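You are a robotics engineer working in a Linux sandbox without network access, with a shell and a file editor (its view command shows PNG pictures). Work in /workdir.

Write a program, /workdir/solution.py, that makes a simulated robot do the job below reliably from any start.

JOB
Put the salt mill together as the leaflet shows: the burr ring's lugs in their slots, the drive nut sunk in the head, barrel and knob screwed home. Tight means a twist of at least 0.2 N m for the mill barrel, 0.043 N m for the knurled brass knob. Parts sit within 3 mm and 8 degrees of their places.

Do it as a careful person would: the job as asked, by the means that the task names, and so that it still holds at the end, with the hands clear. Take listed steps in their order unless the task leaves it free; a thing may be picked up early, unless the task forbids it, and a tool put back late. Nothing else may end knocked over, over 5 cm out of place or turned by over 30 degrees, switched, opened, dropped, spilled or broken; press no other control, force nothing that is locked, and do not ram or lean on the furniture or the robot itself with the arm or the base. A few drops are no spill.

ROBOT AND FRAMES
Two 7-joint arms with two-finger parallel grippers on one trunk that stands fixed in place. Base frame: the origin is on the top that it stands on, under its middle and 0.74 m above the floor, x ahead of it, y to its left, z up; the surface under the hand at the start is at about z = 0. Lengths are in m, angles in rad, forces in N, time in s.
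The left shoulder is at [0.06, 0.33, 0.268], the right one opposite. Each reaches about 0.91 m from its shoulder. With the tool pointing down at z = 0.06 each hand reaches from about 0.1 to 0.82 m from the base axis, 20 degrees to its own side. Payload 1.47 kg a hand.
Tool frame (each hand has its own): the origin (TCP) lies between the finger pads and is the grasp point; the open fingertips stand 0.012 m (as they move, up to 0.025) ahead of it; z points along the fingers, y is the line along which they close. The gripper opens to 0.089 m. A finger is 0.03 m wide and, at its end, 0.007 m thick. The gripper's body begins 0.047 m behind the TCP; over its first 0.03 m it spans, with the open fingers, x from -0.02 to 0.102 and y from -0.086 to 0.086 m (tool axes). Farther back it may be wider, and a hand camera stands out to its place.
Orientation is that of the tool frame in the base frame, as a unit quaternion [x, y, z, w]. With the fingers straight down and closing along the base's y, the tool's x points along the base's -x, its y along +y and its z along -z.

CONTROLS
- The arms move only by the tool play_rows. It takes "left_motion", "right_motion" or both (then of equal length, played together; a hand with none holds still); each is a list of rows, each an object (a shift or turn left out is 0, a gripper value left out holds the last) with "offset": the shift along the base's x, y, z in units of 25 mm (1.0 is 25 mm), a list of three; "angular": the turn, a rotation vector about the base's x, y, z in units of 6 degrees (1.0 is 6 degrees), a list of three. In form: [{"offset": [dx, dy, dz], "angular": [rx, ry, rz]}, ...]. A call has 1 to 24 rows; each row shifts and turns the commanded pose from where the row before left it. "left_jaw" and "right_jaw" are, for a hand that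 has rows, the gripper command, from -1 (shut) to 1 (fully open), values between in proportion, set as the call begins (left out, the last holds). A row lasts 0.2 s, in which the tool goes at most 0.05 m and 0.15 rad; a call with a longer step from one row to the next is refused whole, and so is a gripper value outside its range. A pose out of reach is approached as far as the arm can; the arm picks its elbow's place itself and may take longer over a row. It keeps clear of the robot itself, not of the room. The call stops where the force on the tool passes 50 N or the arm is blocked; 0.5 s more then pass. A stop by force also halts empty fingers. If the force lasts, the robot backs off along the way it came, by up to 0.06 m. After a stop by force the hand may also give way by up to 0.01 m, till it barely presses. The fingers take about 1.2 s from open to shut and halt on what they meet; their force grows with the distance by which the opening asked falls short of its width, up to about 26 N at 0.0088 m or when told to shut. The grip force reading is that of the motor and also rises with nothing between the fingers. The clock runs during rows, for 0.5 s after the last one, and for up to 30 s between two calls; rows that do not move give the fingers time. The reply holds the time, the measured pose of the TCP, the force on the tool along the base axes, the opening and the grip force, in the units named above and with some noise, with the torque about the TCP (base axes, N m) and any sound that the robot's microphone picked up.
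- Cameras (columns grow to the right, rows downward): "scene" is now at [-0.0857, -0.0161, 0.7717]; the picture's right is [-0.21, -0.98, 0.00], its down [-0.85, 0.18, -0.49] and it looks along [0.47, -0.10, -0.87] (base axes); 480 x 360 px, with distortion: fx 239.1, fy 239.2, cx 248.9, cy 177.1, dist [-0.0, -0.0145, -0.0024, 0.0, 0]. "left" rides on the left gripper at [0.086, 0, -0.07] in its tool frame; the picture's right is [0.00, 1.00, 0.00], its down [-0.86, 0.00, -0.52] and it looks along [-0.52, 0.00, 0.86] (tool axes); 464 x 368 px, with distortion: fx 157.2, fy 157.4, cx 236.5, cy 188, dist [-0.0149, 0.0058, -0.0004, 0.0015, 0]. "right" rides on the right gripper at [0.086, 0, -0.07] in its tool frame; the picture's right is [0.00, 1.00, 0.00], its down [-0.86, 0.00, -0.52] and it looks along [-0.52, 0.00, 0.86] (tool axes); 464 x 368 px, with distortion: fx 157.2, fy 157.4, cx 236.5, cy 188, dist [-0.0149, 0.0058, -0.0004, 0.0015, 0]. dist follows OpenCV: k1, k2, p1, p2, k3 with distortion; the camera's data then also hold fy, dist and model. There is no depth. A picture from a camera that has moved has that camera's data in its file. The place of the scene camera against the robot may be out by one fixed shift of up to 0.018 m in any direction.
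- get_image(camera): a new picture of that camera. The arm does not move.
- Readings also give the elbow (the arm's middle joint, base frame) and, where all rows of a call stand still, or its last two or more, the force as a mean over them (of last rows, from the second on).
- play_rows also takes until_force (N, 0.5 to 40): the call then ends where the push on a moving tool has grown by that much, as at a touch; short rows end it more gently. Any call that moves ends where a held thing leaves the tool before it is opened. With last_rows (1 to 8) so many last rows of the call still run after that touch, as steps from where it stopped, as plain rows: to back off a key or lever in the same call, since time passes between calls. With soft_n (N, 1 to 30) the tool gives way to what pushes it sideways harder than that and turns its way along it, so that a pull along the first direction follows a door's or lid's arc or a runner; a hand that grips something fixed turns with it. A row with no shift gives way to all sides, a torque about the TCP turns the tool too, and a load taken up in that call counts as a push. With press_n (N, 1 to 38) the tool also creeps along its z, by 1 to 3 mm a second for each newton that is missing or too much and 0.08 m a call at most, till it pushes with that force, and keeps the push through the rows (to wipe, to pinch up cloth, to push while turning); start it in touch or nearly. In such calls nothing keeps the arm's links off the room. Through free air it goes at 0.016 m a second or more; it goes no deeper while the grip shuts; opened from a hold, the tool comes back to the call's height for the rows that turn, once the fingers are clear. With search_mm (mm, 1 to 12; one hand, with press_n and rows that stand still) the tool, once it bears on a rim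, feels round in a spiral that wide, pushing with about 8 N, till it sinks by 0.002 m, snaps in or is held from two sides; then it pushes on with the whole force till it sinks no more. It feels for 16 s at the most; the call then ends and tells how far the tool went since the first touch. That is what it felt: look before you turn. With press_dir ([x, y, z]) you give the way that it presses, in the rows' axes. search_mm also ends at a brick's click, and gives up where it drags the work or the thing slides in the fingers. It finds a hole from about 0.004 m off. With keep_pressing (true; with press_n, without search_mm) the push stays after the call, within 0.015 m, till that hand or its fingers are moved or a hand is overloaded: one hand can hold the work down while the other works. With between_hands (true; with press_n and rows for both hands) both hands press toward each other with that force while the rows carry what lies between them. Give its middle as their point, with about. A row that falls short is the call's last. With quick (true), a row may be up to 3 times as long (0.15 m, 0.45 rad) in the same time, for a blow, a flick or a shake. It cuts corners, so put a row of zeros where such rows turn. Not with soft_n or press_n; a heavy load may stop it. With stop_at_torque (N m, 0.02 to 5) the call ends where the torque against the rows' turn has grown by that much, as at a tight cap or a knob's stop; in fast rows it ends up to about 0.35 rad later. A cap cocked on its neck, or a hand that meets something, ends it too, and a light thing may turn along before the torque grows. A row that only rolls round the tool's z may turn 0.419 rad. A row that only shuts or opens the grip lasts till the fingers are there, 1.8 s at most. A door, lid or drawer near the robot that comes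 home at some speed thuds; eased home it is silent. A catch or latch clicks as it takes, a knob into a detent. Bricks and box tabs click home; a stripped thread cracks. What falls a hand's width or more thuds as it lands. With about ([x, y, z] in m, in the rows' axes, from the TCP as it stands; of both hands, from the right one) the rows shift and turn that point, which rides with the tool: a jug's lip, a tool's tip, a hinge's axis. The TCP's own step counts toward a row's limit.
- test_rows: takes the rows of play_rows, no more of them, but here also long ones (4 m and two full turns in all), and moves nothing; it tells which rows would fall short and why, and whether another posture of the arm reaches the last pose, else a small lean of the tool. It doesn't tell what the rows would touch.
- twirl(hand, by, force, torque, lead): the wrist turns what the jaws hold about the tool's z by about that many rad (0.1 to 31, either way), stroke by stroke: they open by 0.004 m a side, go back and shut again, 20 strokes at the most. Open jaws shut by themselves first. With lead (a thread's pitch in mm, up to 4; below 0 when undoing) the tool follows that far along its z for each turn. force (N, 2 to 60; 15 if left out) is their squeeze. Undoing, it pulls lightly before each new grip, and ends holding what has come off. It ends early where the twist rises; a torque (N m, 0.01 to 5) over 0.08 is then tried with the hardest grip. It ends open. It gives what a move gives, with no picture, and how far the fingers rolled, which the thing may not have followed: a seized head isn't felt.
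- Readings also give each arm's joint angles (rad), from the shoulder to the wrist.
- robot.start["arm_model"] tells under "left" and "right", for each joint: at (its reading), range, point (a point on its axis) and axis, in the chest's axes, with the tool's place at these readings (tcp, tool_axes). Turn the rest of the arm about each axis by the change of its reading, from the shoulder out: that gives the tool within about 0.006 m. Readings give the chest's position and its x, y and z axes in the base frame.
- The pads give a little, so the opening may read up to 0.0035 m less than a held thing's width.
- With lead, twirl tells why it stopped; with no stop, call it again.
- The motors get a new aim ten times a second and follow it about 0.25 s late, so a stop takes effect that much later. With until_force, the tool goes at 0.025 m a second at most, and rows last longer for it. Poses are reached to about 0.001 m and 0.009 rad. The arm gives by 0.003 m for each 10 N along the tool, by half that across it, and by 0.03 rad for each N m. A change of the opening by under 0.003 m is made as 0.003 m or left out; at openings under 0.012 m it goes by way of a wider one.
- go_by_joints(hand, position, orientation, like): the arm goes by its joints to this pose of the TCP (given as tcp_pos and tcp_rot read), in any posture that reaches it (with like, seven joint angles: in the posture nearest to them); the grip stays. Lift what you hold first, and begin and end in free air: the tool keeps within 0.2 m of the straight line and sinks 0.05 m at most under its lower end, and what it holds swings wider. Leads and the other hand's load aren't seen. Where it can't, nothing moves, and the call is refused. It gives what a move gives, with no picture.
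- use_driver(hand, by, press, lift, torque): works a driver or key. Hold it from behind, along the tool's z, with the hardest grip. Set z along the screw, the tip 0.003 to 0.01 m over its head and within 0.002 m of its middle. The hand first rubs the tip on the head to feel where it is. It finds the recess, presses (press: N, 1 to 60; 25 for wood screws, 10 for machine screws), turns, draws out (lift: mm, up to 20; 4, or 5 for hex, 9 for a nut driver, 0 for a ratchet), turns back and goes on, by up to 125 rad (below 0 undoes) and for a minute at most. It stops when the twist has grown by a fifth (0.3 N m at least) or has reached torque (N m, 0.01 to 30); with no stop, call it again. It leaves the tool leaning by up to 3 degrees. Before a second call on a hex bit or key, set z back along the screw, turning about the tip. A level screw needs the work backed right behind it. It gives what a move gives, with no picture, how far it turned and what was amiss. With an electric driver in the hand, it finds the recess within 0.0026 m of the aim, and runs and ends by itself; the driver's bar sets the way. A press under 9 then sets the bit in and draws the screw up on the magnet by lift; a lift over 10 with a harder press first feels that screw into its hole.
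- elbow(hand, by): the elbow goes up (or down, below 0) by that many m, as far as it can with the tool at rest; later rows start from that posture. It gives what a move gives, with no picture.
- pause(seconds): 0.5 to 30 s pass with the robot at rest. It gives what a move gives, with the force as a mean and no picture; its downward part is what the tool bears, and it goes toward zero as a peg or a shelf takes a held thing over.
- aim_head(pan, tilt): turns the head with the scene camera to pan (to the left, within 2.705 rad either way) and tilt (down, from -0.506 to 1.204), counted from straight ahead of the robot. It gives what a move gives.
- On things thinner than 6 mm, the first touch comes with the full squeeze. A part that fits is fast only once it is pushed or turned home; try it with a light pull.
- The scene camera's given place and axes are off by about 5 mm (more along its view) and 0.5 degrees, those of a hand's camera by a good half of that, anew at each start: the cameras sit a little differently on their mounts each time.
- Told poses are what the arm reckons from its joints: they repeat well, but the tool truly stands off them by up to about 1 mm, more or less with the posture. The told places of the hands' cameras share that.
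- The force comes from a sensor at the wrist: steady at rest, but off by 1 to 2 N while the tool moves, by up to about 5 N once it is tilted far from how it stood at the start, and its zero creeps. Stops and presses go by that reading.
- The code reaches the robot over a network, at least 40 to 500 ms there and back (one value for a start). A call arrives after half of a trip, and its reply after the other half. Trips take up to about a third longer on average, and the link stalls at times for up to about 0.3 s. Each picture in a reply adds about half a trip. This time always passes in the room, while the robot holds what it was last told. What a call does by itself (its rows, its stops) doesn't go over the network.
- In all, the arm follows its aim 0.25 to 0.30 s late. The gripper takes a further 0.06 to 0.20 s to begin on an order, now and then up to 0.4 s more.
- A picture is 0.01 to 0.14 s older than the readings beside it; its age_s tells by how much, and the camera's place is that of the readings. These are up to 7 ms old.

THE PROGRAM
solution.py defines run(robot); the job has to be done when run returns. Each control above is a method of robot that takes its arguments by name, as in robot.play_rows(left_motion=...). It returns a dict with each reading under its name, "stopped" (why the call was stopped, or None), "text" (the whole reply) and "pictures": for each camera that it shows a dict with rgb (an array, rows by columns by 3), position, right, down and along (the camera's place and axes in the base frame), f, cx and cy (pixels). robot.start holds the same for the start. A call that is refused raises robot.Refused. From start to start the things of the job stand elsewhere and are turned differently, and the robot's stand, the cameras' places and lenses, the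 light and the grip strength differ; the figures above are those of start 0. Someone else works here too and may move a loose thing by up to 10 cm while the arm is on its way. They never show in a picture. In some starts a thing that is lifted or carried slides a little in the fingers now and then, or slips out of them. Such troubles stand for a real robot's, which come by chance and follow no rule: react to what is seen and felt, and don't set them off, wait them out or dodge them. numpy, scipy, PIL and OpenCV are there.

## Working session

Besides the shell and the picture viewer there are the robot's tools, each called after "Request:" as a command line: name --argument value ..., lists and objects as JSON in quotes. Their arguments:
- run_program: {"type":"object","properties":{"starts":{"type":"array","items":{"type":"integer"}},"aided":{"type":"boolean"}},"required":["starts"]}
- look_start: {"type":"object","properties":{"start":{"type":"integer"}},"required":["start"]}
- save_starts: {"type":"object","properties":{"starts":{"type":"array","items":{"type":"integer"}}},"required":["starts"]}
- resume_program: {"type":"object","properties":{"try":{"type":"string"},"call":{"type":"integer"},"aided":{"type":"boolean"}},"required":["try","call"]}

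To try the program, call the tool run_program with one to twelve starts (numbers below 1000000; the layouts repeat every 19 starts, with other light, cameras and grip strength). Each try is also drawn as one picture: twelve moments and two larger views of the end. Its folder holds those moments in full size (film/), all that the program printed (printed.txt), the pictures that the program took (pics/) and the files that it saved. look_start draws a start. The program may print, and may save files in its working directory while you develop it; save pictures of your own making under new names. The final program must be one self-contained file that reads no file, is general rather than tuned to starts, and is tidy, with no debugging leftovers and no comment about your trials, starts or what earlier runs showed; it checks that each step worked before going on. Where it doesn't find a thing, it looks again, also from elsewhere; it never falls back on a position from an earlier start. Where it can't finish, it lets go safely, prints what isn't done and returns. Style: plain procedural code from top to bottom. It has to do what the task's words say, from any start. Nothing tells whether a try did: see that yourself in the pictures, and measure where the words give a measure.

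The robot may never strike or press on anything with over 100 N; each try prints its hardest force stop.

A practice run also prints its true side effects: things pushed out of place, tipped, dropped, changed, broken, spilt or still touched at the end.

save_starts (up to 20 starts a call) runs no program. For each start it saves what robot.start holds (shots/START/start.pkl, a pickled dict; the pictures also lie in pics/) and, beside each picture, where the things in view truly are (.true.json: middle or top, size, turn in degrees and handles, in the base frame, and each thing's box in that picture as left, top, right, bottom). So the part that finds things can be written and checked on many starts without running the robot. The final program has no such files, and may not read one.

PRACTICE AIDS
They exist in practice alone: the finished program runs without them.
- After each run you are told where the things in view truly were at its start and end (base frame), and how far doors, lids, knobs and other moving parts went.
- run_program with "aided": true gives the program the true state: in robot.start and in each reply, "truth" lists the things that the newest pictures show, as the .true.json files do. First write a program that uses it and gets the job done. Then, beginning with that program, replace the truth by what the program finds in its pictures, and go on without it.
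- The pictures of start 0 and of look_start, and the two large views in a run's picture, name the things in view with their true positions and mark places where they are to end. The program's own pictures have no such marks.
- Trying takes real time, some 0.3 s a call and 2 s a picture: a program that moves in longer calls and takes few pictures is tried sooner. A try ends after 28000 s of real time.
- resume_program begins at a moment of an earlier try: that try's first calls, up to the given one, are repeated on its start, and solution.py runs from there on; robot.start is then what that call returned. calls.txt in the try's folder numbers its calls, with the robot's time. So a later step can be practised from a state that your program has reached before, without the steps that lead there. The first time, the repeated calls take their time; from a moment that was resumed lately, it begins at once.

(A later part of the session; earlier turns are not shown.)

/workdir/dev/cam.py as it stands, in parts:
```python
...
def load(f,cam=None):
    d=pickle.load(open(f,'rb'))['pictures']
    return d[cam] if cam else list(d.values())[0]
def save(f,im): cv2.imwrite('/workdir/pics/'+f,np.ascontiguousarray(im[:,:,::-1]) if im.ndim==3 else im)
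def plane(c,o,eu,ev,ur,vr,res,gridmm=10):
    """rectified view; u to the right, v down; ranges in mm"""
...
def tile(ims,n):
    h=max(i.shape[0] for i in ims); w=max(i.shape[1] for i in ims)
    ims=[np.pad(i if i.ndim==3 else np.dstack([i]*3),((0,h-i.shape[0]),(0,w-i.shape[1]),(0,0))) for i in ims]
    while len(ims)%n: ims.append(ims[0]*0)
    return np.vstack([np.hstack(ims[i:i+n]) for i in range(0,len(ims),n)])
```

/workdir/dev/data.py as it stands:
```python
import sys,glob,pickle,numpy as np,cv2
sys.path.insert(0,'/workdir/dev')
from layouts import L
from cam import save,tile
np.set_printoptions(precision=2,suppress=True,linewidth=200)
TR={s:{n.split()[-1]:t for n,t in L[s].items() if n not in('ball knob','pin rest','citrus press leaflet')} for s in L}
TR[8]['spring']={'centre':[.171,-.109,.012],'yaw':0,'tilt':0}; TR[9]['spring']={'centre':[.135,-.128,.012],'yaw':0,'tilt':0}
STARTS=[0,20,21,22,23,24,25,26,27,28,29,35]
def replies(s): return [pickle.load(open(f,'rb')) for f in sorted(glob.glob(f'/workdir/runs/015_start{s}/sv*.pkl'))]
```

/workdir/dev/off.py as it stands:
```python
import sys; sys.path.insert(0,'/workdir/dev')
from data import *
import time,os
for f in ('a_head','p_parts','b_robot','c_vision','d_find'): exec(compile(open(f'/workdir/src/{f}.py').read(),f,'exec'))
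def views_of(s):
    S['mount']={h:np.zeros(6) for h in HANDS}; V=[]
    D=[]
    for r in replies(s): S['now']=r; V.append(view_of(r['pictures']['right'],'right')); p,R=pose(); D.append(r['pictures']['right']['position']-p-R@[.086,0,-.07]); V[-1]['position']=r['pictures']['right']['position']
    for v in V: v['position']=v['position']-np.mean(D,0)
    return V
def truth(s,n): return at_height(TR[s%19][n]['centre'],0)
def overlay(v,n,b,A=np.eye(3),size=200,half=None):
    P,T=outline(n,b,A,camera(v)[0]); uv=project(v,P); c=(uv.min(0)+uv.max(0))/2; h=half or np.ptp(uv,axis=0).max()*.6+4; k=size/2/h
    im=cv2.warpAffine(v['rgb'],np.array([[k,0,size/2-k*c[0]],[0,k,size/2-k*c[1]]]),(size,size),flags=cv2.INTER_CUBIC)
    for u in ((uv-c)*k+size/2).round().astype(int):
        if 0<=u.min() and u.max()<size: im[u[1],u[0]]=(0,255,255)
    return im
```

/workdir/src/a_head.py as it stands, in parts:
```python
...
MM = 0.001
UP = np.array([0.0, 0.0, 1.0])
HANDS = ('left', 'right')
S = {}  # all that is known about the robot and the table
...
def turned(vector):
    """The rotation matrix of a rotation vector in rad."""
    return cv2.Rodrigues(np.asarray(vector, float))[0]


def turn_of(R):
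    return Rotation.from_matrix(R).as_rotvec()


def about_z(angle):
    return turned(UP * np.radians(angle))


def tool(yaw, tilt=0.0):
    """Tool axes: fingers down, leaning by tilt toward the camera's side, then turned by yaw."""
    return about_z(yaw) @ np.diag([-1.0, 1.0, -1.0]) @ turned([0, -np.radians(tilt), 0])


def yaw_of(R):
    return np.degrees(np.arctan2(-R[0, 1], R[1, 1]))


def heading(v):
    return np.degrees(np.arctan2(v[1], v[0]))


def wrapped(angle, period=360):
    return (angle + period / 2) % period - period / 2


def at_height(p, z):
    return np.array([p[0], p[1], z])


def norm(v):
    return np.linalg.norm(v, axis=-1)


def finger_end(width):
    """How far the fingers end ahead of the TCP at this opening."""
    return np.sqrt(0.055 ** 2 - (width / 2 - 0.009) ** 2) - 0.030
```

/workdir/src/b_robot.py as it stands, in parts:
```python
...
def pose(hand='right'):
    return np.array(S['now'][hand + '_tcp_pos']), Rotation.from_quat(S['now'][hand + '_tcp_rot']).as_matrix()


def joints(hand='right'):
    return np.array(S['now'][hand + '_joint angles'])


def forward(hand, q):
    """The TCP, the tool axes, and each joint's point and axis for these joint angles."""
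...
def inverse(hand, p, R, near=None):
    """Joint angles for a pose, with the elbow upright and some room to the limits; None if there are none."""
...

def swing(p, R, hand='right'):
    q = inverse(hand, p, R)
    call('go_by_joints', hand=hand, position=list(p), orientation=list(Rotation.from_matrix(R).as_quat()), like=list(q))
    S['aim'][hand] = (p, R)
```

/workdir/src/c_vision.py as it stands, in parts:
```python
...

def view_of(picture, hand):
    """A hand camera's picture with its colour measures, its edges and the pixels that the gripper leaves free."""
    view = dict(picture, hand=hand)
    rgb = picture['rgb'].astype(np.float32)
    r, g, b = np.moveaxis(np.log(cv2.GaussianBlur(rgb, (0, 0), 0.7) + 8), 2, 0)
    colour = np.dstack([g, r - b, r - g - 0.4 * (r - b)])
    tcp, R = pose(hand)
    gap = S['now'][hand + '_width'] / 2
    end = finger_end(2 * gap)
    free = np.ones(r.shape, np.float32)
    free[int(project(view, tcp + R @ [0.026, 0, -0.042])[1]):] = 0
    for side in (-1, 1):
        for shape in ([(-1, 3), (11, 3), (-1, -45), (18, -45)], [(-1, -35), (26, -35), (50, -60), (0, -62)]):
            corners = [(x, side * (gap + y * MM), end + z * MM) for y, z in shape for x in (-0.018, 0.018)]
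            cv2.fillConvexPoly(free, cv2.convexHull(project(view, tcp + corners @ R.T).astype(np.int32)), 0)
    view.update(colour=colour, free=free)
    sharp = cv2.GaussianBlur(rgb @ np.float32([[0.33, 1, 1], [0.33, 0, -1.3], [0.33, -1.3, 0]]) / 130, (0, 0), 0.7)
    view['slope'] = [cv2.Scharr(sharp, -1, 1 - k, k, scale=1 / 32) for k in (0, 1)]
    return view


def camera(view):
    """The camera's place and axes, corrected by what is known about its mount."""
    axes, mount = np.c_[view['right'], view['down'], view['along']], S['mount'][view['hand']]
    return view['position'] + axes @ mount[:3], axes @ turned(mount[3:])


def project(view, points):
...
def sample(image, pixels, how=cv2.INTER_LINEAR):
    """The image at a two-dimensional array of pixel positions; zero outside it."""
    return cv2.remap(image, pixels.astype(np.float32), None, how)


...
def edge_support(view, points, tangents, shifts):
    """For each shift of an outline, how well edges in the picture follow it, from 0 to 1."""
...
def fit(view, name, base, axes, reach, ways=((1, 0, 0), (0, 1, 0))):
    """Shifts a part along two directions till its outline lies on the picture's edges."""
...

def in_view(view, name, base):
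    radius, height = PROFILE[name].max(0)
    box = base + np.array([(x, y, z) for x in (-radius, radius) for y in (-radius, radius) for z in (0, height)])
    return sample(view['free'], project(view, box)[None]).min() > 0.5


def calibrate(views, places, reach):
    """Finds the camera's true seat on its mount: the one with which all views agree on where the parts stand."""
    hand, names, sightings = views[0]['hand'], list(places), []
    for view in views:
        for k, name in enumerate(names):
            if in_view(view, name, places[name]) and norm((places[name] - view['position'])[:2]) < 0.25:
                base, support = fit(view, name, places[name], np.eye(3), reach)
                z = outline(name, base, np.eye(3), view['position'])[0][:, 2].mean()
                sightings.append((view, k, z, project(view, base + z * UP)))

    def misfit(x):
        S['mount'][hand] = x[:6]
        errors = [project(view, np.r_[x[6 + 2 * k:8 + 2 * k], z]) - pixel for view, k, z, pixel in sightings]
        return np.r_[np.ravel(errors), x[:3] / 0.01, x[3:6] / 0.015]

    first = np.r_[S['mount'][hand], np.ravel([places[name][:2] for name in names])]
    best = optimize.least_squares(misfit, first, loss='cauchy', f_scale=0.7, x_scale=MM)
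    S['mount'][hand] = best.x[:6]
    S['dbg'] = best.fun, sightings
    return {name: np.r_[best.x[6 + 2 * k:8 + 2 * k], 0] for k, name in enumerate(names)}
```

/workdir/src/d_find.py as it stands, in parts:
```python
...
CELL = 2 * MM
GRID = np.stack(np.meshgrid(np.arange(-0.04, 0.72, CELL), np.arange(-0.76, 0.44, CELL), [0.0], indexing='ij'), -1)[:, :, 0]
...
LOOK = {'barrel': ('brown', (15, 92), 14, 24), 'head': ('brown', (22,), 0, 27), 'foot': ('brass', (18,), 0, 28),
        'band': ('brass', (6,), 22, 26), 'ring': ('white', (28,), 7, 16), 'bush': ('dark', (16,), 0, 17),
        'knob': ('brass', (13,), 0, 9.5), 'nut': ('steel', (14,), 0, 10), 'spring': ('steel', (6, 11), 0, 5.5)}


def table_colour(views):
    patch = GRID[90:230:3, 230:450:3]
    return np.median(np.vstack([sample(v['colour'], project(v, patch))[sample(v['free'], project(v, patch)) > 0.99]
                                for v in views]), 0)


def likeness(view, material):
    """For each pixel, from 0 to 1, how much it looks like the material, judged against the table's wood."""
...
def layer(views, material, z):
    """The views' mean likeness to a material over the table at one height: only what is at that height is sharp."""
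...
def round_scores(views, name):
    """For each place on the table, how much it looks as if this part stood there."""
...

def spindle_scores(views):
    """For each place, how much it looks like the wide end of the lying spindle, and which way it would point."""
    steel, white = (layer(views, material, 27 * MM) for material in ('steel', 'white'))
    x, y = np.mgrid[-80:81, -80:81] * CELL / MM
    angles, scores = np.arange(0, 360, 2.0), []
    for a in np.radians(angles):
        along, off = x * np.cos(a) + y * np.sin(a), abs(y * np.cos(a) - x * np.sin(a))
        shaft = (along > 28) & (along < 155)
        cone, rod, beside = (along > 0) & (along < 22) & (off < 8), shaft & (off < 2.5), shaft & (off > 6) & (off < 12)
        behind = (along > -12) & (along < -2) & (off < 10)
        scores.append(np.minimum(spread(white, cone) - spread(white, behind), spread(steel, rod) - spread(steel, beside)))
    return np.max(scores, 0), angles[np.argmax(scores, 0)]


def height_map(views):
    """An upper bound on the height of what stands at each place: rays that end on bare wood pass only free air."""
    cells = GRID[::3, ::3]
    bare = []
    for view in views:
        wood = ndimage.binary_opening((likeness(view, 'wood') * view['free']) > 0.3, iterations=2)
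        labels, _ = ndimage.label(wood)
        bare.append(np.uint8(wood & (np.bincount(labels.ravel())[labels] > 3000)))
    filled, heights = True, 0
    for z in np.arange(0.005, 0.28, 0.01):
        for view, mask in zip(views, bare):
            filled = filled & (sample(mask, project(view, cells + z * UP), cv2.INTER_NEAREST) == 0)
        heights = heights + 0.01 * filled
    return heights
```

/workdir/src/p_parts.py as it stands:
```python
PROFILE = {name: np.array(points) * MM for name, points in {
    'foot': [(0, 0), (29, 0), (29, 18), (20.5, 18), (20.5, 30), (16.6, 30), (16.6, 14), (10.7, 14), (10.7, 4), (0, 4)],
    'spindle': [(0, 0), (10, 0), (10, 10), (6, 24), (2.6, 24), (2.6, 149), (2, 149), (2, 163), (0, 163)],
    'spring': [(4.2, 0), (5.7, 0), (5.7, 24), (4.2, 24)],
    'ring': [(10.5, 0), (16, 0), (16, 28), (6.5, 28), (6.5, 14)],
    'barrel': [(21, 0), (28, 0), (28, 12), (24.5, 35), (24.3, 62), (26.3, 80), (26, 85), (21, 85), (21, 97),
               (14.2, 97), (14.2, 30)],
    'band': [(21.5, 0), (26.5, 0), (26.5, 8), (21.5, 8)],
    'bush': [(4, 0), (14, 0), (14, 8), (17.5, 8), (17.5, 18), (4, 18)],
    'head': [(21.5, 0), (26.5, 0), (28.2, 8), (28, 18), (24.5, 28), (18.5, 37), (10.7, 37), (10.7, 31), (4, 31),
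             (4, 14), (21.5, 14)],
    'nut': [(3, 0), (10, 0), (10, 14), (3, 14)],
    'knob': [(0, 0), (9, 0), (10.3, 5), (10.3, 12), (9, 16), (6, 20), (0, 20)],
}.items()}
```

View /workdir/pics/v.png

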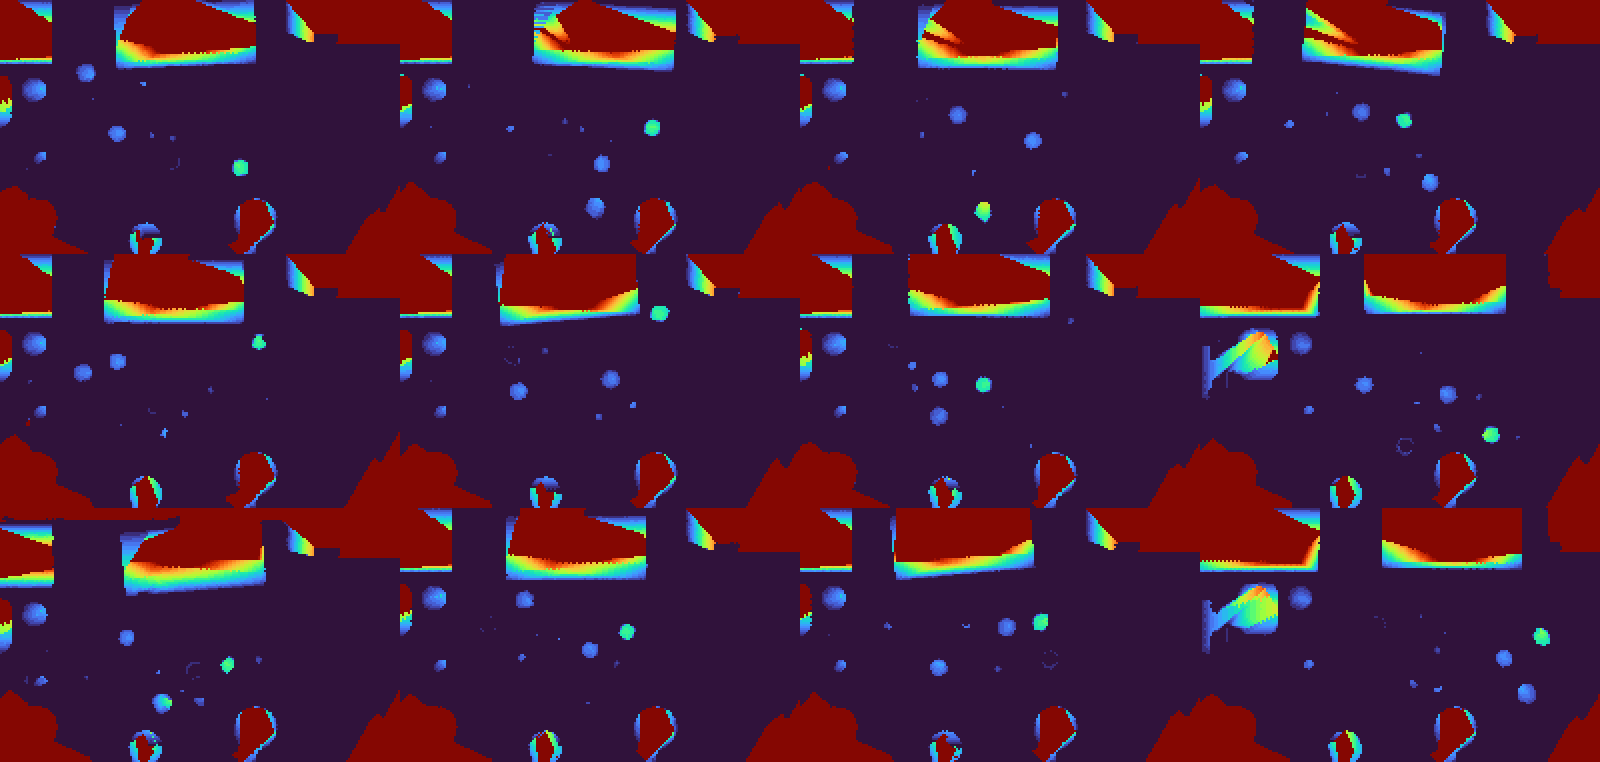

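```bash
cd /workdir && sed -n '/^def back/,$p' runs/013_start0/solution.py | head -50; grep -v "^   T\|bottom" runs/013_start0/log.txt | cut -c1-150 | sed -n '4,26p'; grep -h -m2 -o "stopped in row[^[]*" runs/011_start0/log.txt
```

```text
def back():
    grip(0.032); p=cur().copy()
    d=-np.degrees(S['r']['right_joint angles'][6]+2.9); turn(d,int(abs(d)/22)+1); grip(0); show('back')
def run(robot):
    begin(robot); T=S['T']; snap('a')
    B=np.array([0.201,0.082,0])
    off=pick('nut',tool(132-90-120),0.009,0.019,high=0.26)
    R=tool(-78-132+145); q=B-R@off
    go(q+UP*0.21,R); go(q+UP*0.175,R,still=2); snap('nut_over'); tr('nut','spindle')
    go(q+UP*0.135,R,step=0.002,until_force=3); show('down'); bottom(off); snap('nut_down'); tr('nut','spindle','head')
    go(cur()-UP*0.003,step=0.002); show('push'); bottom(off)
    for i in range(5):
        turn(6,2); show('turn'); bottom(off)
    snap('t'); tr('nut','spindle','head')
    go(cur()-UP*0.02,step=0.002,until_force=3); show('down'); bottom(off)
    go(cur()-UP*0.002,step=0.002); show('push'); bottom(off)
    for i in range(3):
        turn(-6,2); show('turn'); bottom(off); snap('t'); tr('nut','spindle','head')
    go(cur()-UP*0.01,step=0.002,until_force=3); show('down'); bottom(off)
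    grip(0.032); go(cur()+UP*0.05); snap('nut_free'); tr('nut','spindle','head','foot')
    off=pick('knob',tool(-80),0.005,0.0208,high=0.26)
    R=tool(-80); q=B-R@off
    go(q+UP*0.21,R); go(q+UP*0.175,R,still=2); snap('knob_over'); tr('knob','spindle')
    go(q+UP*0.15,R,step=0.002,until_force=3); show('down'); bottom(off); snap('knob_down'); tr('knob','nut','spindle','head')
    for i in range(4):
        back(); turn(300,16,0.001); show('turn'); snap('t'); tr('knob','spindle','head','foot')
13 push t 268.9 [201.5  83.  187.1] yaw -64.9 F [-0.8, -1.8, 5.3] M [-0.11, -0.01, -0.01] w 0.0192 g 25.9 q7 -0.78 
14 turn t 269.9 [201.5  83.  186.9] yaw -70.6 F [-0.8, -1.9, 5.5] M [-0.08, 0.02, -0.01] w 0.0192 g 25.8 q7 -0.679 
15 turn t 271.0 [201.4  82.6 186.8] yaw -76.9 F [-0.6, -1.4, 3.7] M [-0.09, 0.01, -0.02] w 0.0192 g 26.4 q7 -0.572 
16 turn t 272.1 [201.5  82.8 186.6] yaw -82.6 F [-0.8, -1.4, 3.5] M [-0.07, -0.01, -0.02] w 0.0192 g 25.8 q7 -0.471 
17 turn t 273.1 [201.1  81.9 184.1] yaw -88.7 F [-0.1, 0.1, -0.5] M [-0.01, 0.0, -0.01] w 0.0192 g 26.1 q7 -0.365 
18 turn t 274.2 [201.2  81.8 183.9] yaw -94.9 F [-0.2, 0.2, -0.4] M [-0.03, -0.03, -0.01] w 0.0192 g 25.8 q7 -0.257 
20 down t 275.8 [201.   82.  181.6] yaw -94.8 F [-0.1, -0.1, 0.2] M [-0.04, 0.01, -0.01] w 0.0192 g 26.6 q7 -0.257 ['stopped in row 4 (right hand): TO
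21 push t 276.8 [201.1  82.2 181.6] yaw -94.9 F [-0.7, -1.4, 4.0] M [-0.07, 0.01, -0.02] w 0.0192 g 26.1 q7 -0.257 
22 turn t 277.9 [201.3  82.8 181.7] yaw -89.1 F [-0.7, -1.5, 4.0] M [-0.08, 0.02, -0.01] w 0.0192 g 25.8 q7 -0.356 
24 turn t 279.1 [201.3  82.3 181.7] yaw -83.0 F [-0.8, -1.4, 3.8] M [-0.05, -0.01, -0.01] w 0.0192 g 26.0 q7 -0.464 
26 turn t 280.4 [202.1  82.8 181.9] yaw -77.0 F [-0.7, -1.3, 3.3] M [-0.02, 0.02, -0.02] w 0.0192 g 26.1 q7 -0.572 
28 down t 281.8 [201.7  82.5 181.9] yaw -77.0 F [0.0, -1.0, 0.5] M [-0.04, 0.03, -0.01] w 0.0192 g 26.2 q7 -0.571 ['stopped in row 3 (right hand): TOU
36 shut knob t 291.3 [303.8 -80.7  29.7] yaw -80.0 F [0.1, 0.2, -0.3] M [-0.04, 0.02, -0.01] w 0.0208 g 26.1 q7 -0.941 
37 lifted t 293.6 [303.7 -80.9 259.7] yaw -80.0 F [-0.1, 0.3, -0.6] M [-0.05, 0.0, -0.02] w 0.0208 g 26.0 q7 -0.963 
41 down t 300.7 [201.   82.6 191.4] yaw -80.0 F [0.1, 0.1, 0.2] M [-0.04, 0.01, -0.01] w 0.0208 g 25.8 q7 -0.524 ['stopped in row 9 (right hand): TOUC
45 back t 305.3 [201.2  82.7 191.4] yaw 56.1 F [0.2, -0.2, -0.2] M [-0.01, -0.03, -0.01] w 0.0208 g 26.2 q7 -2.901 
46 turn t 309.2 [201.2  82.7 190.5] yaw 116.0 F [0.1, -0.3, 2.0] M [-0.07, 0.02, -0.02] w 0.0208 g 26.2 q7 2.318 
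50 back t 315.5 [201.   82.5 189.7] yaw 55.0 F [0.1, 0.0, -0.1] M [-0.03, -0.01, -0.01] w 0.0208 g 26.1 q7 -2.885 
51 turn t 319.4 [201.2  82.7 188.8] yaw 115.0 F [-0.2, -0.1, 2.6] M [-0.07, 0.05, -0.03] w 0.0208 g 25.8 q7 2.334 
55 back t 325.6 [201.   83.  188.4] yaw 55.2 F [-0.1, 0.1, -0.2] M [-0.04, -0.02, -0.01] w 0.0199 g 25.7 q7 -2.892 
56 turn t 329.4 [201.   83.  187.5] yaw 114.7 F [-0.3, -0.1, 2.6] M [-0.06, 0.02, -0.02] w 0.0199 g 25.9 q7 2.339 
60 back t 335.6 [201.6  82.3 186.6] yaw 55.2 F [0.1, 0.1, 0.0] M [-0.03, -0.01, -0.02] w 0.0208 g 25.6 q7 -2.897 
61 turn t 339.6 [201.3  82.6 185.6] yaw 114.6 F [-0.4, -0.1, 2.6] M [-0.06, 0.06, 0.0] w 0.0208 g 25.8 q7 2.334 
stopped in row 10 (right hand): the torque grew by the amount asked; the commanded pose is now the measured one']
stopped in row 8 (right hand): the torque grew by the amount asked; the commanded pose is now the measured one']
```

```bash
cd /workdir && python3 - <<'E'
exec(open('/workdir/dev/off.py').read())
import cam as C
M=pickle.load(open('/workdir/dev/mounts.pkl','rb')); S['mount']={'right':M[0]}
ims=[]
for k,b in (('spindle_over',[.201,.074,.041]),('spindle_free',[.201,.074,.004]),('spring_over',[.201,.074,.004]),('ring_free',[.201,.074,.004])):
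    r=pickle.load(open(glob.glob(f'runs/009_start0/*{k}.pkl')[0],'rb')); S['now']=r; c=r['pictures']['right']; c['position']=c['position']-[.0002,-.0018,0]
    v=view_of(c,'right'); e,A=camera(v); c=dict(c,position=e,right=A[:,0],down=A[:,1],along=A[:,2])
    ims.append(c['rgb'][:340,90:390])
    if k in('spindle_over','spring_over'): ims.append(C.plane(c,b,A[:,0],-UP,(-15,15),(-32,2) if k=='spindle_over' else (-174,-140),.1,5))
save('v.png',tile(ims,6))
E
```

```text
(no output)
```

View /workdir/pics/v.png

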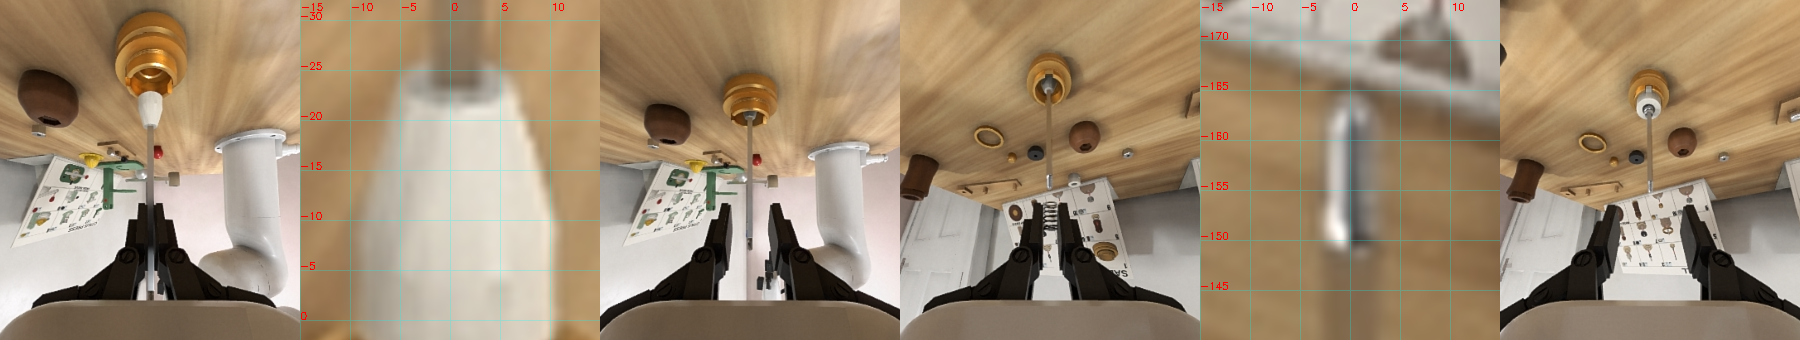

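```bash
cd /workdir && python3 - <<'E'
import re
s=open('src/p_parts.py').read()
s=s.replace("[(0, 0), (10, 0), (10, 10), (6, 24), (2.6, 24), (2.6, 149), (2, 149), (2, 163), (0, 163)]","[(0, 0), (9.8, 0), (9.8, 9), (5.5, 24), (2.6, 24), (2.6, 161), (1.5, 163), (0, 163)]")
s='''

# ---------------------------------------------------------------- the parts, in the leaflet's order

# Half cross-sections as (radius, height) in mm.
'''+s+'''RADIUS = {name: points[:, 0].max() for name, points in PROFILE.items()}
HEIGHT = {name: points[:, 1].max() for name, points in PROFILE.items()}

# Height of each part's underside in the finished mill.
SEAT = {'foot': 0.0, 'spindle': 0.004, 'spring': 0.028, 'ring': 0.014, 'barrel': 0.018, 'band': 0.103,
        'bush': 0.107, 'head': 0.111, 'nut': 0.142, 'knob': 0.156}

# Width where a part is gripped, and the height of the fingers' ends on it.
GRIP = {'foot': (0.058, 0.004), 'spindle': (0.005, 0.100), 'spring': (0.0115, 0.011), 'ring': (0.032, 0.0195),
        'barrel': (0.042, 0.087), 'band': (0.053, 0.002), 'bush': (0.035, 0.0095), 'head': (0.056, 0.004),
        'nut': (0.019, 0.0075), 'knob': (0.0206, 0.004)}

# Straight edges that show how a part is turned: the angle after which they repeat, and their ends in mm.
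MARKS = {'foot': (180, [((15.8, 5, 30), (19.9, 5, 30)), ((19.9, 5, 30), (19.9, 5, 19))]),
         'ring': (180, [((17, 3.5, 11), (20.5, 3.5, 11)), ((20.5, 3.5, 11), (20.5, 0, 11))]),
         'nut': (60, [((9.5, 0, 14), (9.5, 5.3, 14))])}
'''
open('src/p_parts.py','w').write(s)

s=open('src/b_robot.py').read()
s=s[:s.index('def swing')]+'''def rows_through(poses):
    return [{'offset': list((b[0] - a[0]) / 0.025), 'angular': list(np.degrees(turn_of(b[1] @ a[1].T)) / 6)}
            for a, b in zip(poses, poses[1:])]


def follow(path, hand='right', **stops):
    """Moves through a list of poses. True if one of the asked-for stops ended it; any other stop is an error."""
    for first in range(0, len(path), 24):
        poses = [S['aim'][hand]] + path[first:first + 24]
        reply = call('play_rows', **{hand + '_motion': rows_through(poses)}, **stops)
        why = reply['stopped'] or ('a pose is out of reach' if 'out of reach' in reply['text'] else '')
        S['aim'][hand] = pose(hand) if why else poses[-1]
        if "row's line" in why:
            start, way = poses[0][0], poses[-1][0] - poses[0][0]
            S['aim'][hand] = start + way * ((pose(hand)[0] - start) @ way) / (way @ way), poses[-1][1]
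        if 'asked' in why:
            return True
        if why:
            raise RuntimeError(why)
    return False


def straight(start, goal, step=0.045):
    way, turn = goal[0] - start[0], turn_of(goal[1] @ start[1].T)
    count = int(max(norm(way) / step, norm(turn) / 0.14)) + 1
    return [(start[0] + way * k / count, turned(turn * k / count) @ start[1]) for k in range(1, count + 1)]


def move_to(p, hand='right', step=0.045, **stops):
    return follow(straight(S['aim'][hand], (p, S['aim'][hand][1]), step), hand, **stops)


def move_by(way, hand='right', step=0.02, **stops):
    return move_to(S['aim'][hand][0] + way, hand, step, **stops)


def twist(angle, step, sink=0.0, centre=None, **stops):
    """Turns the right hand clockwise, seen from above, about an upright axis, sinking as it goes."""
    p, R = S['aim']['right']
    centre = p if centre is None else centre
    shares = np.linspace(0, 1, int(abs(angle) / step) + 2)[1:]
    return follow([(centre + about_z(-angle * k) @ (p - centre) - sink * k * UP, about_z(-angle * k) @ R)
                   for k in shares], **stops)


def set_jaws(width, hand='right'):
    call('play_rows', **{hand + '_motion': [{}], hand + '_jaw': float(np.clip(width / 0.0445 - 1, -1, 1))})


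def opening(hand='right'):
    return S['now'][hand + '_width']


def force(hand='right'):
    return np.array(S['now'][hand + '_wrist_force'])


def tested(path, hand):
    """What the robot says about its reach along a path."""
    return call('test_rows', **{hand + '_motion': rows_through([S['aim'][hand]] + path)})['text']
'''
open('src/b_robot.py','w').write(s)

s=open('src/c_vision.py').read()
s=s.replace('''    view = dict(picture, hand=hand)
''','''    tcp, R = pose(hand)
    view = dict(picture, hand=hand, position=tcp + R @ CAMERA)
''').replace('''    tcp, R = pose(hand)
    gap = S['now'][hand + '_width'] / 2
''','''    gap = opening(hand) / 2
''').replace('''def view_of(''','''CAMERA = np.array([0.086, 0.0, -0.07])


def take_view(hand='right'):
    call('pause', seconds=0.5)
    return view_of(call('get_image', camera=hand)['pictures'][hand], hand)


def view_of(''').replace("    S['dbg'] = best.fun, sightings\n","").replace('''def in_view(''','''def fit_turn(views, name, base):
    """How an upright part is turned, by its slots, lugs or flats."""
    period, edges = MARKS[name]
    edges = np.array([np.array(edge) * [MM, side * MM, MM] @ about_z(a).T
                      for edge in edges for side in (-1, 1) for a in range(0, 360, period)])
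    runs = edges[:, 1] - edges[:, 0]
    points = np.vstack([edges[:, 0] + k * runs for k in np.linspace(0.1, 0.9, 5)])
    tangents = np.tile(runs / norm(runs)[:, None], (5, 1))
    return max((about_z(a) for a in range(period)),
               key=lambda R: sum(edge_support(v, base + points @ R.T, tangents @ R.T, np.zeros((1, 3))) for v in views))


def in_view(''')
open('src/c_vision.py','w').write(s)

s=open('src/d_find.py').read()
s=s.replace("""'knob': ('brass', (13,), 0, 9.5), 'nut'""","""'knob': ('brass', (13,), 0, 9.5), 'spindle': ('white', (27,), 0, 9), 'nut'""").replace(""" 'spring': ('steel', (6, 11), 0, 5.5)}""","""
        'spring': ('steel', (6, 11), 0, 5.5)}""")
a=s.index('def spindle_scores'); b=s.index('def height_map')
s=s[:a]+'''def lying(direction):
    return about_z(direction) @ turned([0, np.pi / 2, 0])


def guesses(views, name, spot):
    """The poses that a part seen at this spot may have."""
    if name == 'spindle':
        def shaft(direction):
            lines = np.dstack(np.meshgrid(np.arange(20, 140, 3), [-8, 0, 8], [27])) * MM @ about_z(direction).T
            return sample(steel, project(views[0], spot + lines)).mean(1) @ [-1, 2, -1]
        steel = likeness(views[0], 'steel')
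        direction = max(range(360), key=shaft)
        return [(spot + about_z(a) @ [-0.011, 0, 0.027], lying(a)) for a in direction + np.arange(-2, 2.1, 0.5)]
    upright = [(spot, np.eye(3))]
    if name == 'spring' and len(views) == 1:
        return upright + [(spot + about_z(a) @ [-HEIGHT[name] / 2, 0, RADIUS[name]], lying(a)) for a in range(0, 180, 6)]
    return upright


def recognise(views, name, known):
    """The pose in which these views show a part, away from the known things, or None."""
    scores = round_scores(views, name)
    for x, y, radius, _ in (post for other in known for post in posts(other)):
        scores[norm(GRID[..., :2] - [x, y]) < radius + 3 * MM] = 0
    best, found = 0.2, None
    for _ in range(4):
        spot, score = GRID.reshape(-1, 3)[scores.argmax()], scores.max()
        if score < 0.2:
            break
        scores[norm(GRID - spot) < 0.02] = 0
        near = sorted((v for v in views if in_view(v, spot + 0.02 * UP, 0.015)), key=lambda v: norm(v['position'] - spot))[:3]
        for base, axes in guesses(near, name, spot) if near else []:
            bases, supports = zip(*(fit(view, name, base, axes, max(RADIUS[name] / 3, 4 * MM)) for view in near))
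            quality = np.mean(supports) * score ** 0.3
            dbg('cand', name, spot, score, supports)
            if quality > best:
                best, found = quality, (np.median(bases, 0), axes)
    return found


'''+s[b:]
open('src/d_find.py','w').write(s)
s=open('src/c_vision.py').read()
a=s.index('def in_view'); b=s.index('def calibrate')
s=s[:a]+'''def in_view(view, middle, size):
    box = middle + size * np.vstack([np.eye(3), -np.eye(3)])
    return sample(view['free'], project(view, box)[None]).min() > 0.5


'''+s[b:]
s=s.replace("""            if in_view(view, name, places[name]) and norm((places[name] - view['position'])[:2]) < 0.25:""","""            middle = places[name] + HEIGHT[name] / 2 * UP
            if in_view(view, middle, max(RADIUS[name], HEIGHT[name] / 2)) and norm((middle - view['position'])[:2]) < 0.25:""")
open('src/c_vision.py','w').write(s)
E
cat > src/e_plan.py <<'E'


# ---------------------------------------------------------------- keeping clear

def posts(name):
    """Upright cylinders (x, y, radius, height) that cover a known thing."""
    base, axes = S['at'][name]
    if name == 'mill':
        return [(*base[:2], RADIUS[part], SEAT[part] + HEIGHT[part]) for part in S['done']]
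    if name == 'rest':
        return [(*(base + k * axes[:, 2])[:2], 0.024, 0.028) for k in np.linspace(-0.05, 0.13, 10)]
    if abs(axes[2, 2]) > 0.7:
        return [(*base[:2], RADIUS[name] + (0.005 if name == 'ring' else 0), HEIGHT[name])]
    return [(*(base + k * axes[:, 2])[:2], RADIUS[name], base[2] + RADIUS[name]) for k in np.arange(0, HEIGHT[name], 0.008)]


def room(balls, skip=()):
    """How far each ball (x, y, z, radius) stays from everything on the table."""
    cells = (balls[:, :3] - GRID[0, 0]) / [3 * CELL, 3 * CELL, 0.01]
    gaps = ndimage.map_coordinates(S['distance'], cells.T, order=1, mode='nearest') - CELL
    for x, y, radius, height in (post for name in S['at'] if name not in skip for post in posts(name)):
        gaps = np.minimum(gaps, np.hypot(np.maximum(norm(balls[:, :2] - [x, y]) - radius, 0),
                                         np.maximum(balls[:, 2] - height, 0)))
    return gaps - balls[:, 3]


def hand_room(hand, p, R, width, skip=(), q=None):
    """The least distance from the hand, its load and, given joint angles, its forearm to anything else."""
    gap, end = width / 2 / MM, finger_end(width) / MM
    half = [(x, gap + y, end - z, r) for x in (-11, 0, 11) for y, z, r in ((3.5, 4, 4.5), (4.5, 15, 5.5), (6, 28, 7))]
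    half += [(0, gap + 13, end - 45, 15), (0, gap + 28, end - 60, 14), (0, gap / 2 + 48, -72, 16), (0, 33, -69, 23),
             (0, 11, -69, 23), (0, 22, -100, 32), (-40, 12, -100, 20), (88, 8, -82, 22)]
    balls = np.array(half + [(x, -y, z, r) for x, y, z, r in half] + [(52, 0, -90, 18), (0, 0, -140, 43), (0, 0, -190, 47)]) * MM
    if S['held'][hand]:
        name, base, axes = S['held'][hand]
        rims = [about_z(a) @ [RADIUS[name], 0, z] for a in range(0, 360, 45) for z in np.linspace(0, HEIGHT[name], 4)]
        balls = np.vstack([balls, np.c_[base + rims @ axes.T, np.zeros(len(rims))]])
    balls[:, :3] = p + balls[:, :3] @ R.T
    if q is not None:
        elbow, wrist, _, flange = forward(hand, q)[2][3:]
        balls = np.vstack([balls, np.c_[[flange, wrist, (2 * wrist + elbow) / 3, elbow], [0.055] * 4]])
    bulky = balls[balls[:, 3] > 0.01]
    return min(room(balls, skip).min(), (bulky[:, 2] - bulky[:, 3]).min(), GRID[-1, 0, 0] - (bulky[:, 0] + bulky[:, 3]).max())


def hover(hand, p, height):
    """A point over p that the arm reaches with ease."""
    foot = at_height(S['arm'][hand]['point'][0], max(height, p[2]))
    way = at_height(p, foot[2]) - foot
    return p if p[2] > height - 0.02 else foot + way * np.clip(norm(way), 0.2, 0.62) / norm(way)


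def swing(hand, p, R, q):
    reply = call('go_by_joints', hand=hand, position=list(p), orientation=list(Rotation.from_matrix(R).as_quat()), like=list(q))
    S['aim'][hand] = pose(hand) if reply['stopped'] else (p, R)
    if reply['stopped']:
        raise RuntimeError(reply['stopped'])


def travel(hand, p, R, q):
    """Takes the hand to a pose: straight if that way is free, else up, across by the joints, and down."""
    start, axes = S['aim'][hand]
    if norm(turn_of(R @ axes.T)) < 1 and norm(p - start) < 0.25:
        path = straight((start, axes), (p, R), 0.012)
        gaps = [hand_room(hand, *step, opening(hand)) for step in [(start, axes)] + path]
        if min(gaps) > min(0.015, 0.8 * gaps[0], 0.8 * gaps[-1]) and 'every row' in tested([(p, R)], hand):
            follow(straight((start, axes), (p, R), 0.035), hand)
            return
    best = None
    for height in (0.17, 0.21, 0.25, 0.29, 0.33, 0.37):
        up, over = hover(hand, start, height), hover(hand, p, height)
        first, last = inverse(hand, up, axes, joints(hand)), inverse(hand, over, R, q)
        if first is not None and last is not None:
            gap = min(hand_room(hand, *forward(hand, k)[:2], opening(hand), q=k) for k in np.linspace(first, last, 25))
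            if best is None or gap > best[0]:
                best = gap, up, over, last
            if gap > 0.03:
                break
    if best is None or best[0] < 0.005:
        raise RuntimeError('there is no free way for the arm')
    move_to(best[1], hand)
    swing(hand, best[2], R, best[3])
    move_to(p, hand)


def ranked(hand, options, width, skip):
    """The usable ones of some poses (p, R, merit), best first, each with its joint angles."""
    usable = []
    for p, R, merit in options:
        if hand_room(hand, p, R, width, skip) < 2 * MM:
            continue
        q = inverse(hand, p, R)
        if q is None or inverse(hand, hover(hand, p, 0.25), R, q) is None:
            continue
        gap = min(hand_room(hand, p, R, width, skip, q),
                  *(hand_room(hand, k, R, width, skip) for k in np.linspace(p + 0.03 * UP, hover(hand, p, 0.25), 4)))
        limits = S['arm'][hand]['range']
        cramped = np.maximum(0.3 - np.minimum(q - limits[:, 0], limits[:, 1] - q), 0).sum() + max(0.4 - abs(q[5]), 0)
        if gap > 2 * MM:
            usable.append((merit + 2 * np.log(min(gap / 0.025, 1)) - 0.15 * q[6] ** 2 - 0.1 * q[4] ** 2 - 4 * cramped, p, R, q))
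    return sorted(usable, key=lambda option: -option[0])


def approach(hand, usable, offset):
    """Stands the hand off the best pose that the robot truly reaches, and gives that pose."""
    for _, p, R, q in usable[:12]:
        if 'no clear posture' in tested([(p, R)], hand):
            continue
        try:
            travel(hand, p + offset(R), R, q)
        except S['robot'].Refused:
            continue
        if 'every row' in tested([(p, R)], hand):
            return p, R
    raise RuntimeError('no pose for the %s hand is free' % hand)


def park(hand):
    side = 1 if hand == 'left' else -1
    p, R = at_height(S['arm'][hand]['point'][0], 0.36) + [0, side * 0.27, 0], tool(-90 * side)
    move_to(hover(hand, S['aim'][hand][0], 0.3), hand)
    swing(hand, p, R, inverse(hand, p, R))


def free_spots(name, middle, wanted):
    """Places between the arms, best first: near the middle, and with the wanted room to everything else."""
    spots = GRID[::5, ::5].reshape(-1, 3)
    spots = spots[(abs(spots[:, 0] - 0.31) < 0.135) & (abs(spots[:, 1] + 0.03) < 0.21)]
    spots = spots[np.all([norm(spots - S['arm'][hand]['point'][0]) > 0.25 for hand in HANDS], 0)]
    merits = spot_merits(spots, name, middle, wanted)
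    return spots[np.argsort(-merits)]


def spot_merits(spots, name, middle, wanted):
    low, high = (room(np.c_[spots + z * UP, 0 * spots[:, 0]], [name]) for z in (0.005, 0.12))
    return np.minimum(low, wanted) + np.minimum(low, 0.05) + 0.5 * np.minimum(high, 0.14) - 0.15 * norm(spots[:, :2] - middle)
E
cat > src/f_steps.py <<'E'


# ---------------------------------------------------------------- looking

# Places of the right hand's camera (x, y, z) and the tool's yaw for an overview of the table.
SURVEY = [(0.36, -0.30, 0.26, 90), (0.36, -0.53, 0.26, 240), (0.20, -0.54, 0.26, 60), (0.56, -0.56, 0.35, 180),
          (0.56, -0.33, 0.35, 180), (0.56, -0.10, 0.35, 180), (0.56, 0.15, 0.35, 200), (0.36, 0.17, 0.27, 270),
          (0.36, -0.07, 0.26, 0), (0.19, 0.06, 0.26, 290), (0.17, -0.13, 0.26, 30), (0.23, -0.30, 0.26, 330)]


def overview(stations, lowest=0.0):
    move_to(hover('right', S['aim']['right'][0], 0.26))
    for x, y, z, yaw in stations:
        R = tool(yaw, -15)
        p = np.array([x, y, max(z, lowest)]) - R @ CAMERA
        try:
            swing('right', p, R, inverse('right', p, R))
        except S['robot'].Refused:
            continue
        yield take_view()


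def survey():
    """Looks the table over, calibrates the camera on the parts, and maps what else stands there."""
    views = list(overview(SURVEY))
    S['wood'] = table_colour(views)
    for name in LOOK:
        if name == 'spindle':
            places = {part: base for part, (base, _) in S['at'].items()}
            for reach in (0.008, 0.0025):
                places = calibrate(views, places, reach)
            S['at'] = {part: (base, np.eye(3)) for part, base in places.items()}
        note(name, recognise(views, name, S['at']))
    small = ndimage.binary_dilation(layer(views, 'grey', 0.02)[::3, ::3] > 0.5, iterations=1)
    heights = np.maximum(height_map(views), 0.03 * small)
    for x, y, radius, _ in (post for name in S['at'] for post in posts(name)):
        heights[(norm(GRID[::3, ::3, :2] - [x, y]) < radius + 0.015) & (heights < 0.2)] = 0
    air = np.arange(0, 0.6, 0.01) > np.where(heights > 0, heights + MM, -1)[..., None]
    S['distance'] = ndimage.distance_transform_edt(air, [3 * CELL, 3 * CELL, 0.01])


def note(name, found):
    S['at'].pop(name, None)
    if found:
        S['at'][name] = found
        if name == 'spindle':
            S['at']['rest'] = found


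def look_down(point, yaw):
    """A view from as straight over a point as the right hand can get."""
    foot = at_height(S['arm']['right']['point'][0], point[2])
    options = []
    for distance, farthest in ((0.13, 0.74), (0.17, 0.7), (0.23, 0.66), (0.3, 0.6)):
        eye = foot + (point - foot) * min(1, farthest / norm(point - foot)) + distance * UP
        options += [(eye - tool(yaw + a) @ CAMERA, tool(yaw + a), -abs(a) / 60 - 25 * distance) for a in range(-180, 180, 30)]
    approach('right', ranked('right', options, opening(), ()), lambda R: 0)
    return take_view()


def middle_of(name):
    base, axes = S['at'][name]
    return base + axes[:, 2] * HEIGHT[name] / 2


def search(name, near):
    """Looks for a part from one place after the other till it is seen."""
    for view in overview(sorted(SURVEY, key=lambda station: norm(station[:2] - near[:2])), 0.35):
        note(name, recognise([view], name, [other for other in S['at'] if other not in (name, 'rest')]))
        if name in S['at']:
            return
    raise RuntimeError('the %s is nowhere to be seen' % name)


def measure(name):
    """Finds a loose part's exact pose from straight above."""
    spot = pose()[0]
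    for _ in range(5):
        if name not in S['at']:
            search(name, spot)
        spot = middle_of(name)
        yaw = heading(spot - S['arm']['right']['point'][0]) + 180
        view = look_down(at_height(spot, posts(name)[0][3]), yaw)
        note(name, recognise([view], name, [other for other in S['at'] if other not in (name, 'rest')]))
        if name in S['at'] and norm((middle_of(name) - spot)[:2]) < 0.015:
            if name in MARKS:
                S['at'][name] = S['at'][name][0], fit_turn([view], name, S['at'][name][0])
            return
    raise RuntimeError('the %s could not be made out' % name)


def measure_mill():
    """Finds the mill's axis from straight above, by the part that was put on last."""
    base, axes = S['at']['mill']
    name = [part for part in S['done'] if part in ('foot', 'barrel', 'bush', 'head')][-1]
    view = look_down(at_height(base, SEAT[name] + HEIGHT[name]), heading(base - S['arm']['right']['point'][0]) + 180)
    found, support = fit(view, name, base + SEAT[name] * UP, np.eye(3), 0.008)
    dbg('mill', name, found, support, view)
    S['at']['mill'] = at_height(found, 0), fit_turn([view], name, found) if S['done'] == ['foot'] else axes


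# ---------------------------------------------------------------- taking and putting down

def grasps(name, tilts, yaws=None):
    """Poses (p, R, merit) in which a hand could grip a loose part."""
    base, axes = S['at'][name]
    width, height = GRIP[name]
    if axes[2, 2] > 0.7:
        point, depth = base + height * UP, 0
        if yaws is None:
            yaws = heading(axes[:, 0]) + (np.arange(30, 360, 60) if name == 'nut' else np.arange(0, 360, 15))
        choices = [(yaw, tilt, -abs(tilt - tilts[0]) / 15) for yaw in yaws for tilt in tilts]
    else:
        point, depth = base + height * axes[:, 2], 0.008
        choices = [(heading(axes[:, 2]) + (180 if tilt > 0 else 0), tilt, -abs(tilt + 38) / 40) for tilt in (-45, -38, -28, -18, 15, 25)]
    options = []
    for yaw, tilt, merit in choices:
        R = tool(yaw, tilt)
        p = point - R @ [0.008 * np.sign(tilt) * (name != 'spindle'), 0, finger_end(width) - depth]
        corner = p + R @ [0.015 * np.sign(tilt), 0, finger_end(width)]
        options.append((p + max(0.0015 - corner[2], 0) * UP, R, merit))
    return options


def usable_grasps(hand, name, tilts, yaws=None):
    return ranked(hand, grasps(name, tilts, yaws), GRIP[name][0] + 0.016, [name] + ['rest'] * (name == 'spindle'))


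def take(hand, name, usable):
    """Grips a loose part and lifts it clear."""
    width = GRIP[name][0]
    base, axes = S['at'][name]
    set_jaws(width + 0.016, hand)
    p, R = approach(hand, usable, lambda R: 0.04 * UP)
    found, support = fit(take_view(hand), name, base, axes, 0.008)
    dbg('pre', name, found - base, support)
    if norm(found - base) > (0.003 if hand == 'right' else 0.008) or support < 0.15:
        raise RuntimeError('the %s is no longer where it was' % name)
    if move_to(p, hand, 0.005, until_force=5) and pose(hand)[0][2] > p[2] + 0.002:
        raise RuntimeError('the fingers met something on their way to the %s' % name)
    set_jaws(0, hand)
    if abs(opening(hand) - width) > 0.004:
        set_jaws(width + 0.016, hand)
        raise RuntimeError('the grip on the %s failed' % name)
    p, R = pose(hand)
    del S['at'][name]
    if axes[2, 2] < 0.7:
        axes = about_z(wrapped(yaw_of(R) - heading(axes[:, 2]), 180)) @ axes
    S['held'][hand] = name, (base - p) @ R * [1, 0, 1], R.T @ axes
    dbg('held', hand, take_view(hand))
    move_by(0.04 * UP, hand, 0.01)


def load(hand='right'):
    """The pose of the part in the hand."""
    (p, R), (_, base, axes) = pose(hand), S['held'][hand]
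    return p + R @ base, R @ axes


def settings(hand, spot, yaws=range(0, 360, 15)):
    """Poses (p, R, merit) in which the hand holds its part upright with the underside on the spot."""
    _, base, axes = S['held'][hand]
    tilt = np.degrees(np.arctan2(-axes[0, 2], -axes[2, 2]))
    tilt = tilt if abs(tilt) > 1 else 0
    return [(spot - tool(yaw, tilt) @ base, tool(yaw, tilt), 0) for yaw in yaws]


def let_go(hand='right'):
    S['held'][hand] = None
    set_jaws(opening(hand) + 0.014, hand)
    move_by(-0.045 * S['aim'][hand][1][:, 2], hand, 0.015)


def put_down(hand, spots):
    """Stands the part in the hand on the first of these spots that the hand can get at."""
    name = S['held'][hand][0]
    usable = []
    for spot in spots[:60:3]:
        usable = usable or ranked(hand, settings(hand, spot), opening(hand) + 0.014, ())
    p, _ = approach(hand, usable, lambda R: 0.02 * UP)
    move_to(p - 0.003 * UP, hand, 0.0025, until_force=4)
    base, axes = load(hand)
    S['at'][name] = at_height(base, 0), about_z(heading(axes[:, 0]))
    let_go(hand)


def fetch(name):
    """Moves a part that cannot be gripped as the job needs to a free spot, with whichever hand gets at it."""
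    hand = 'right' if usable_grasps('right', name, (0, 20, 35)) else 'left'
    if hand == 'left':
        park('right')
    take(hand, name, usable_grasps(hand, name, (0, 20, 35, -20, -35)))
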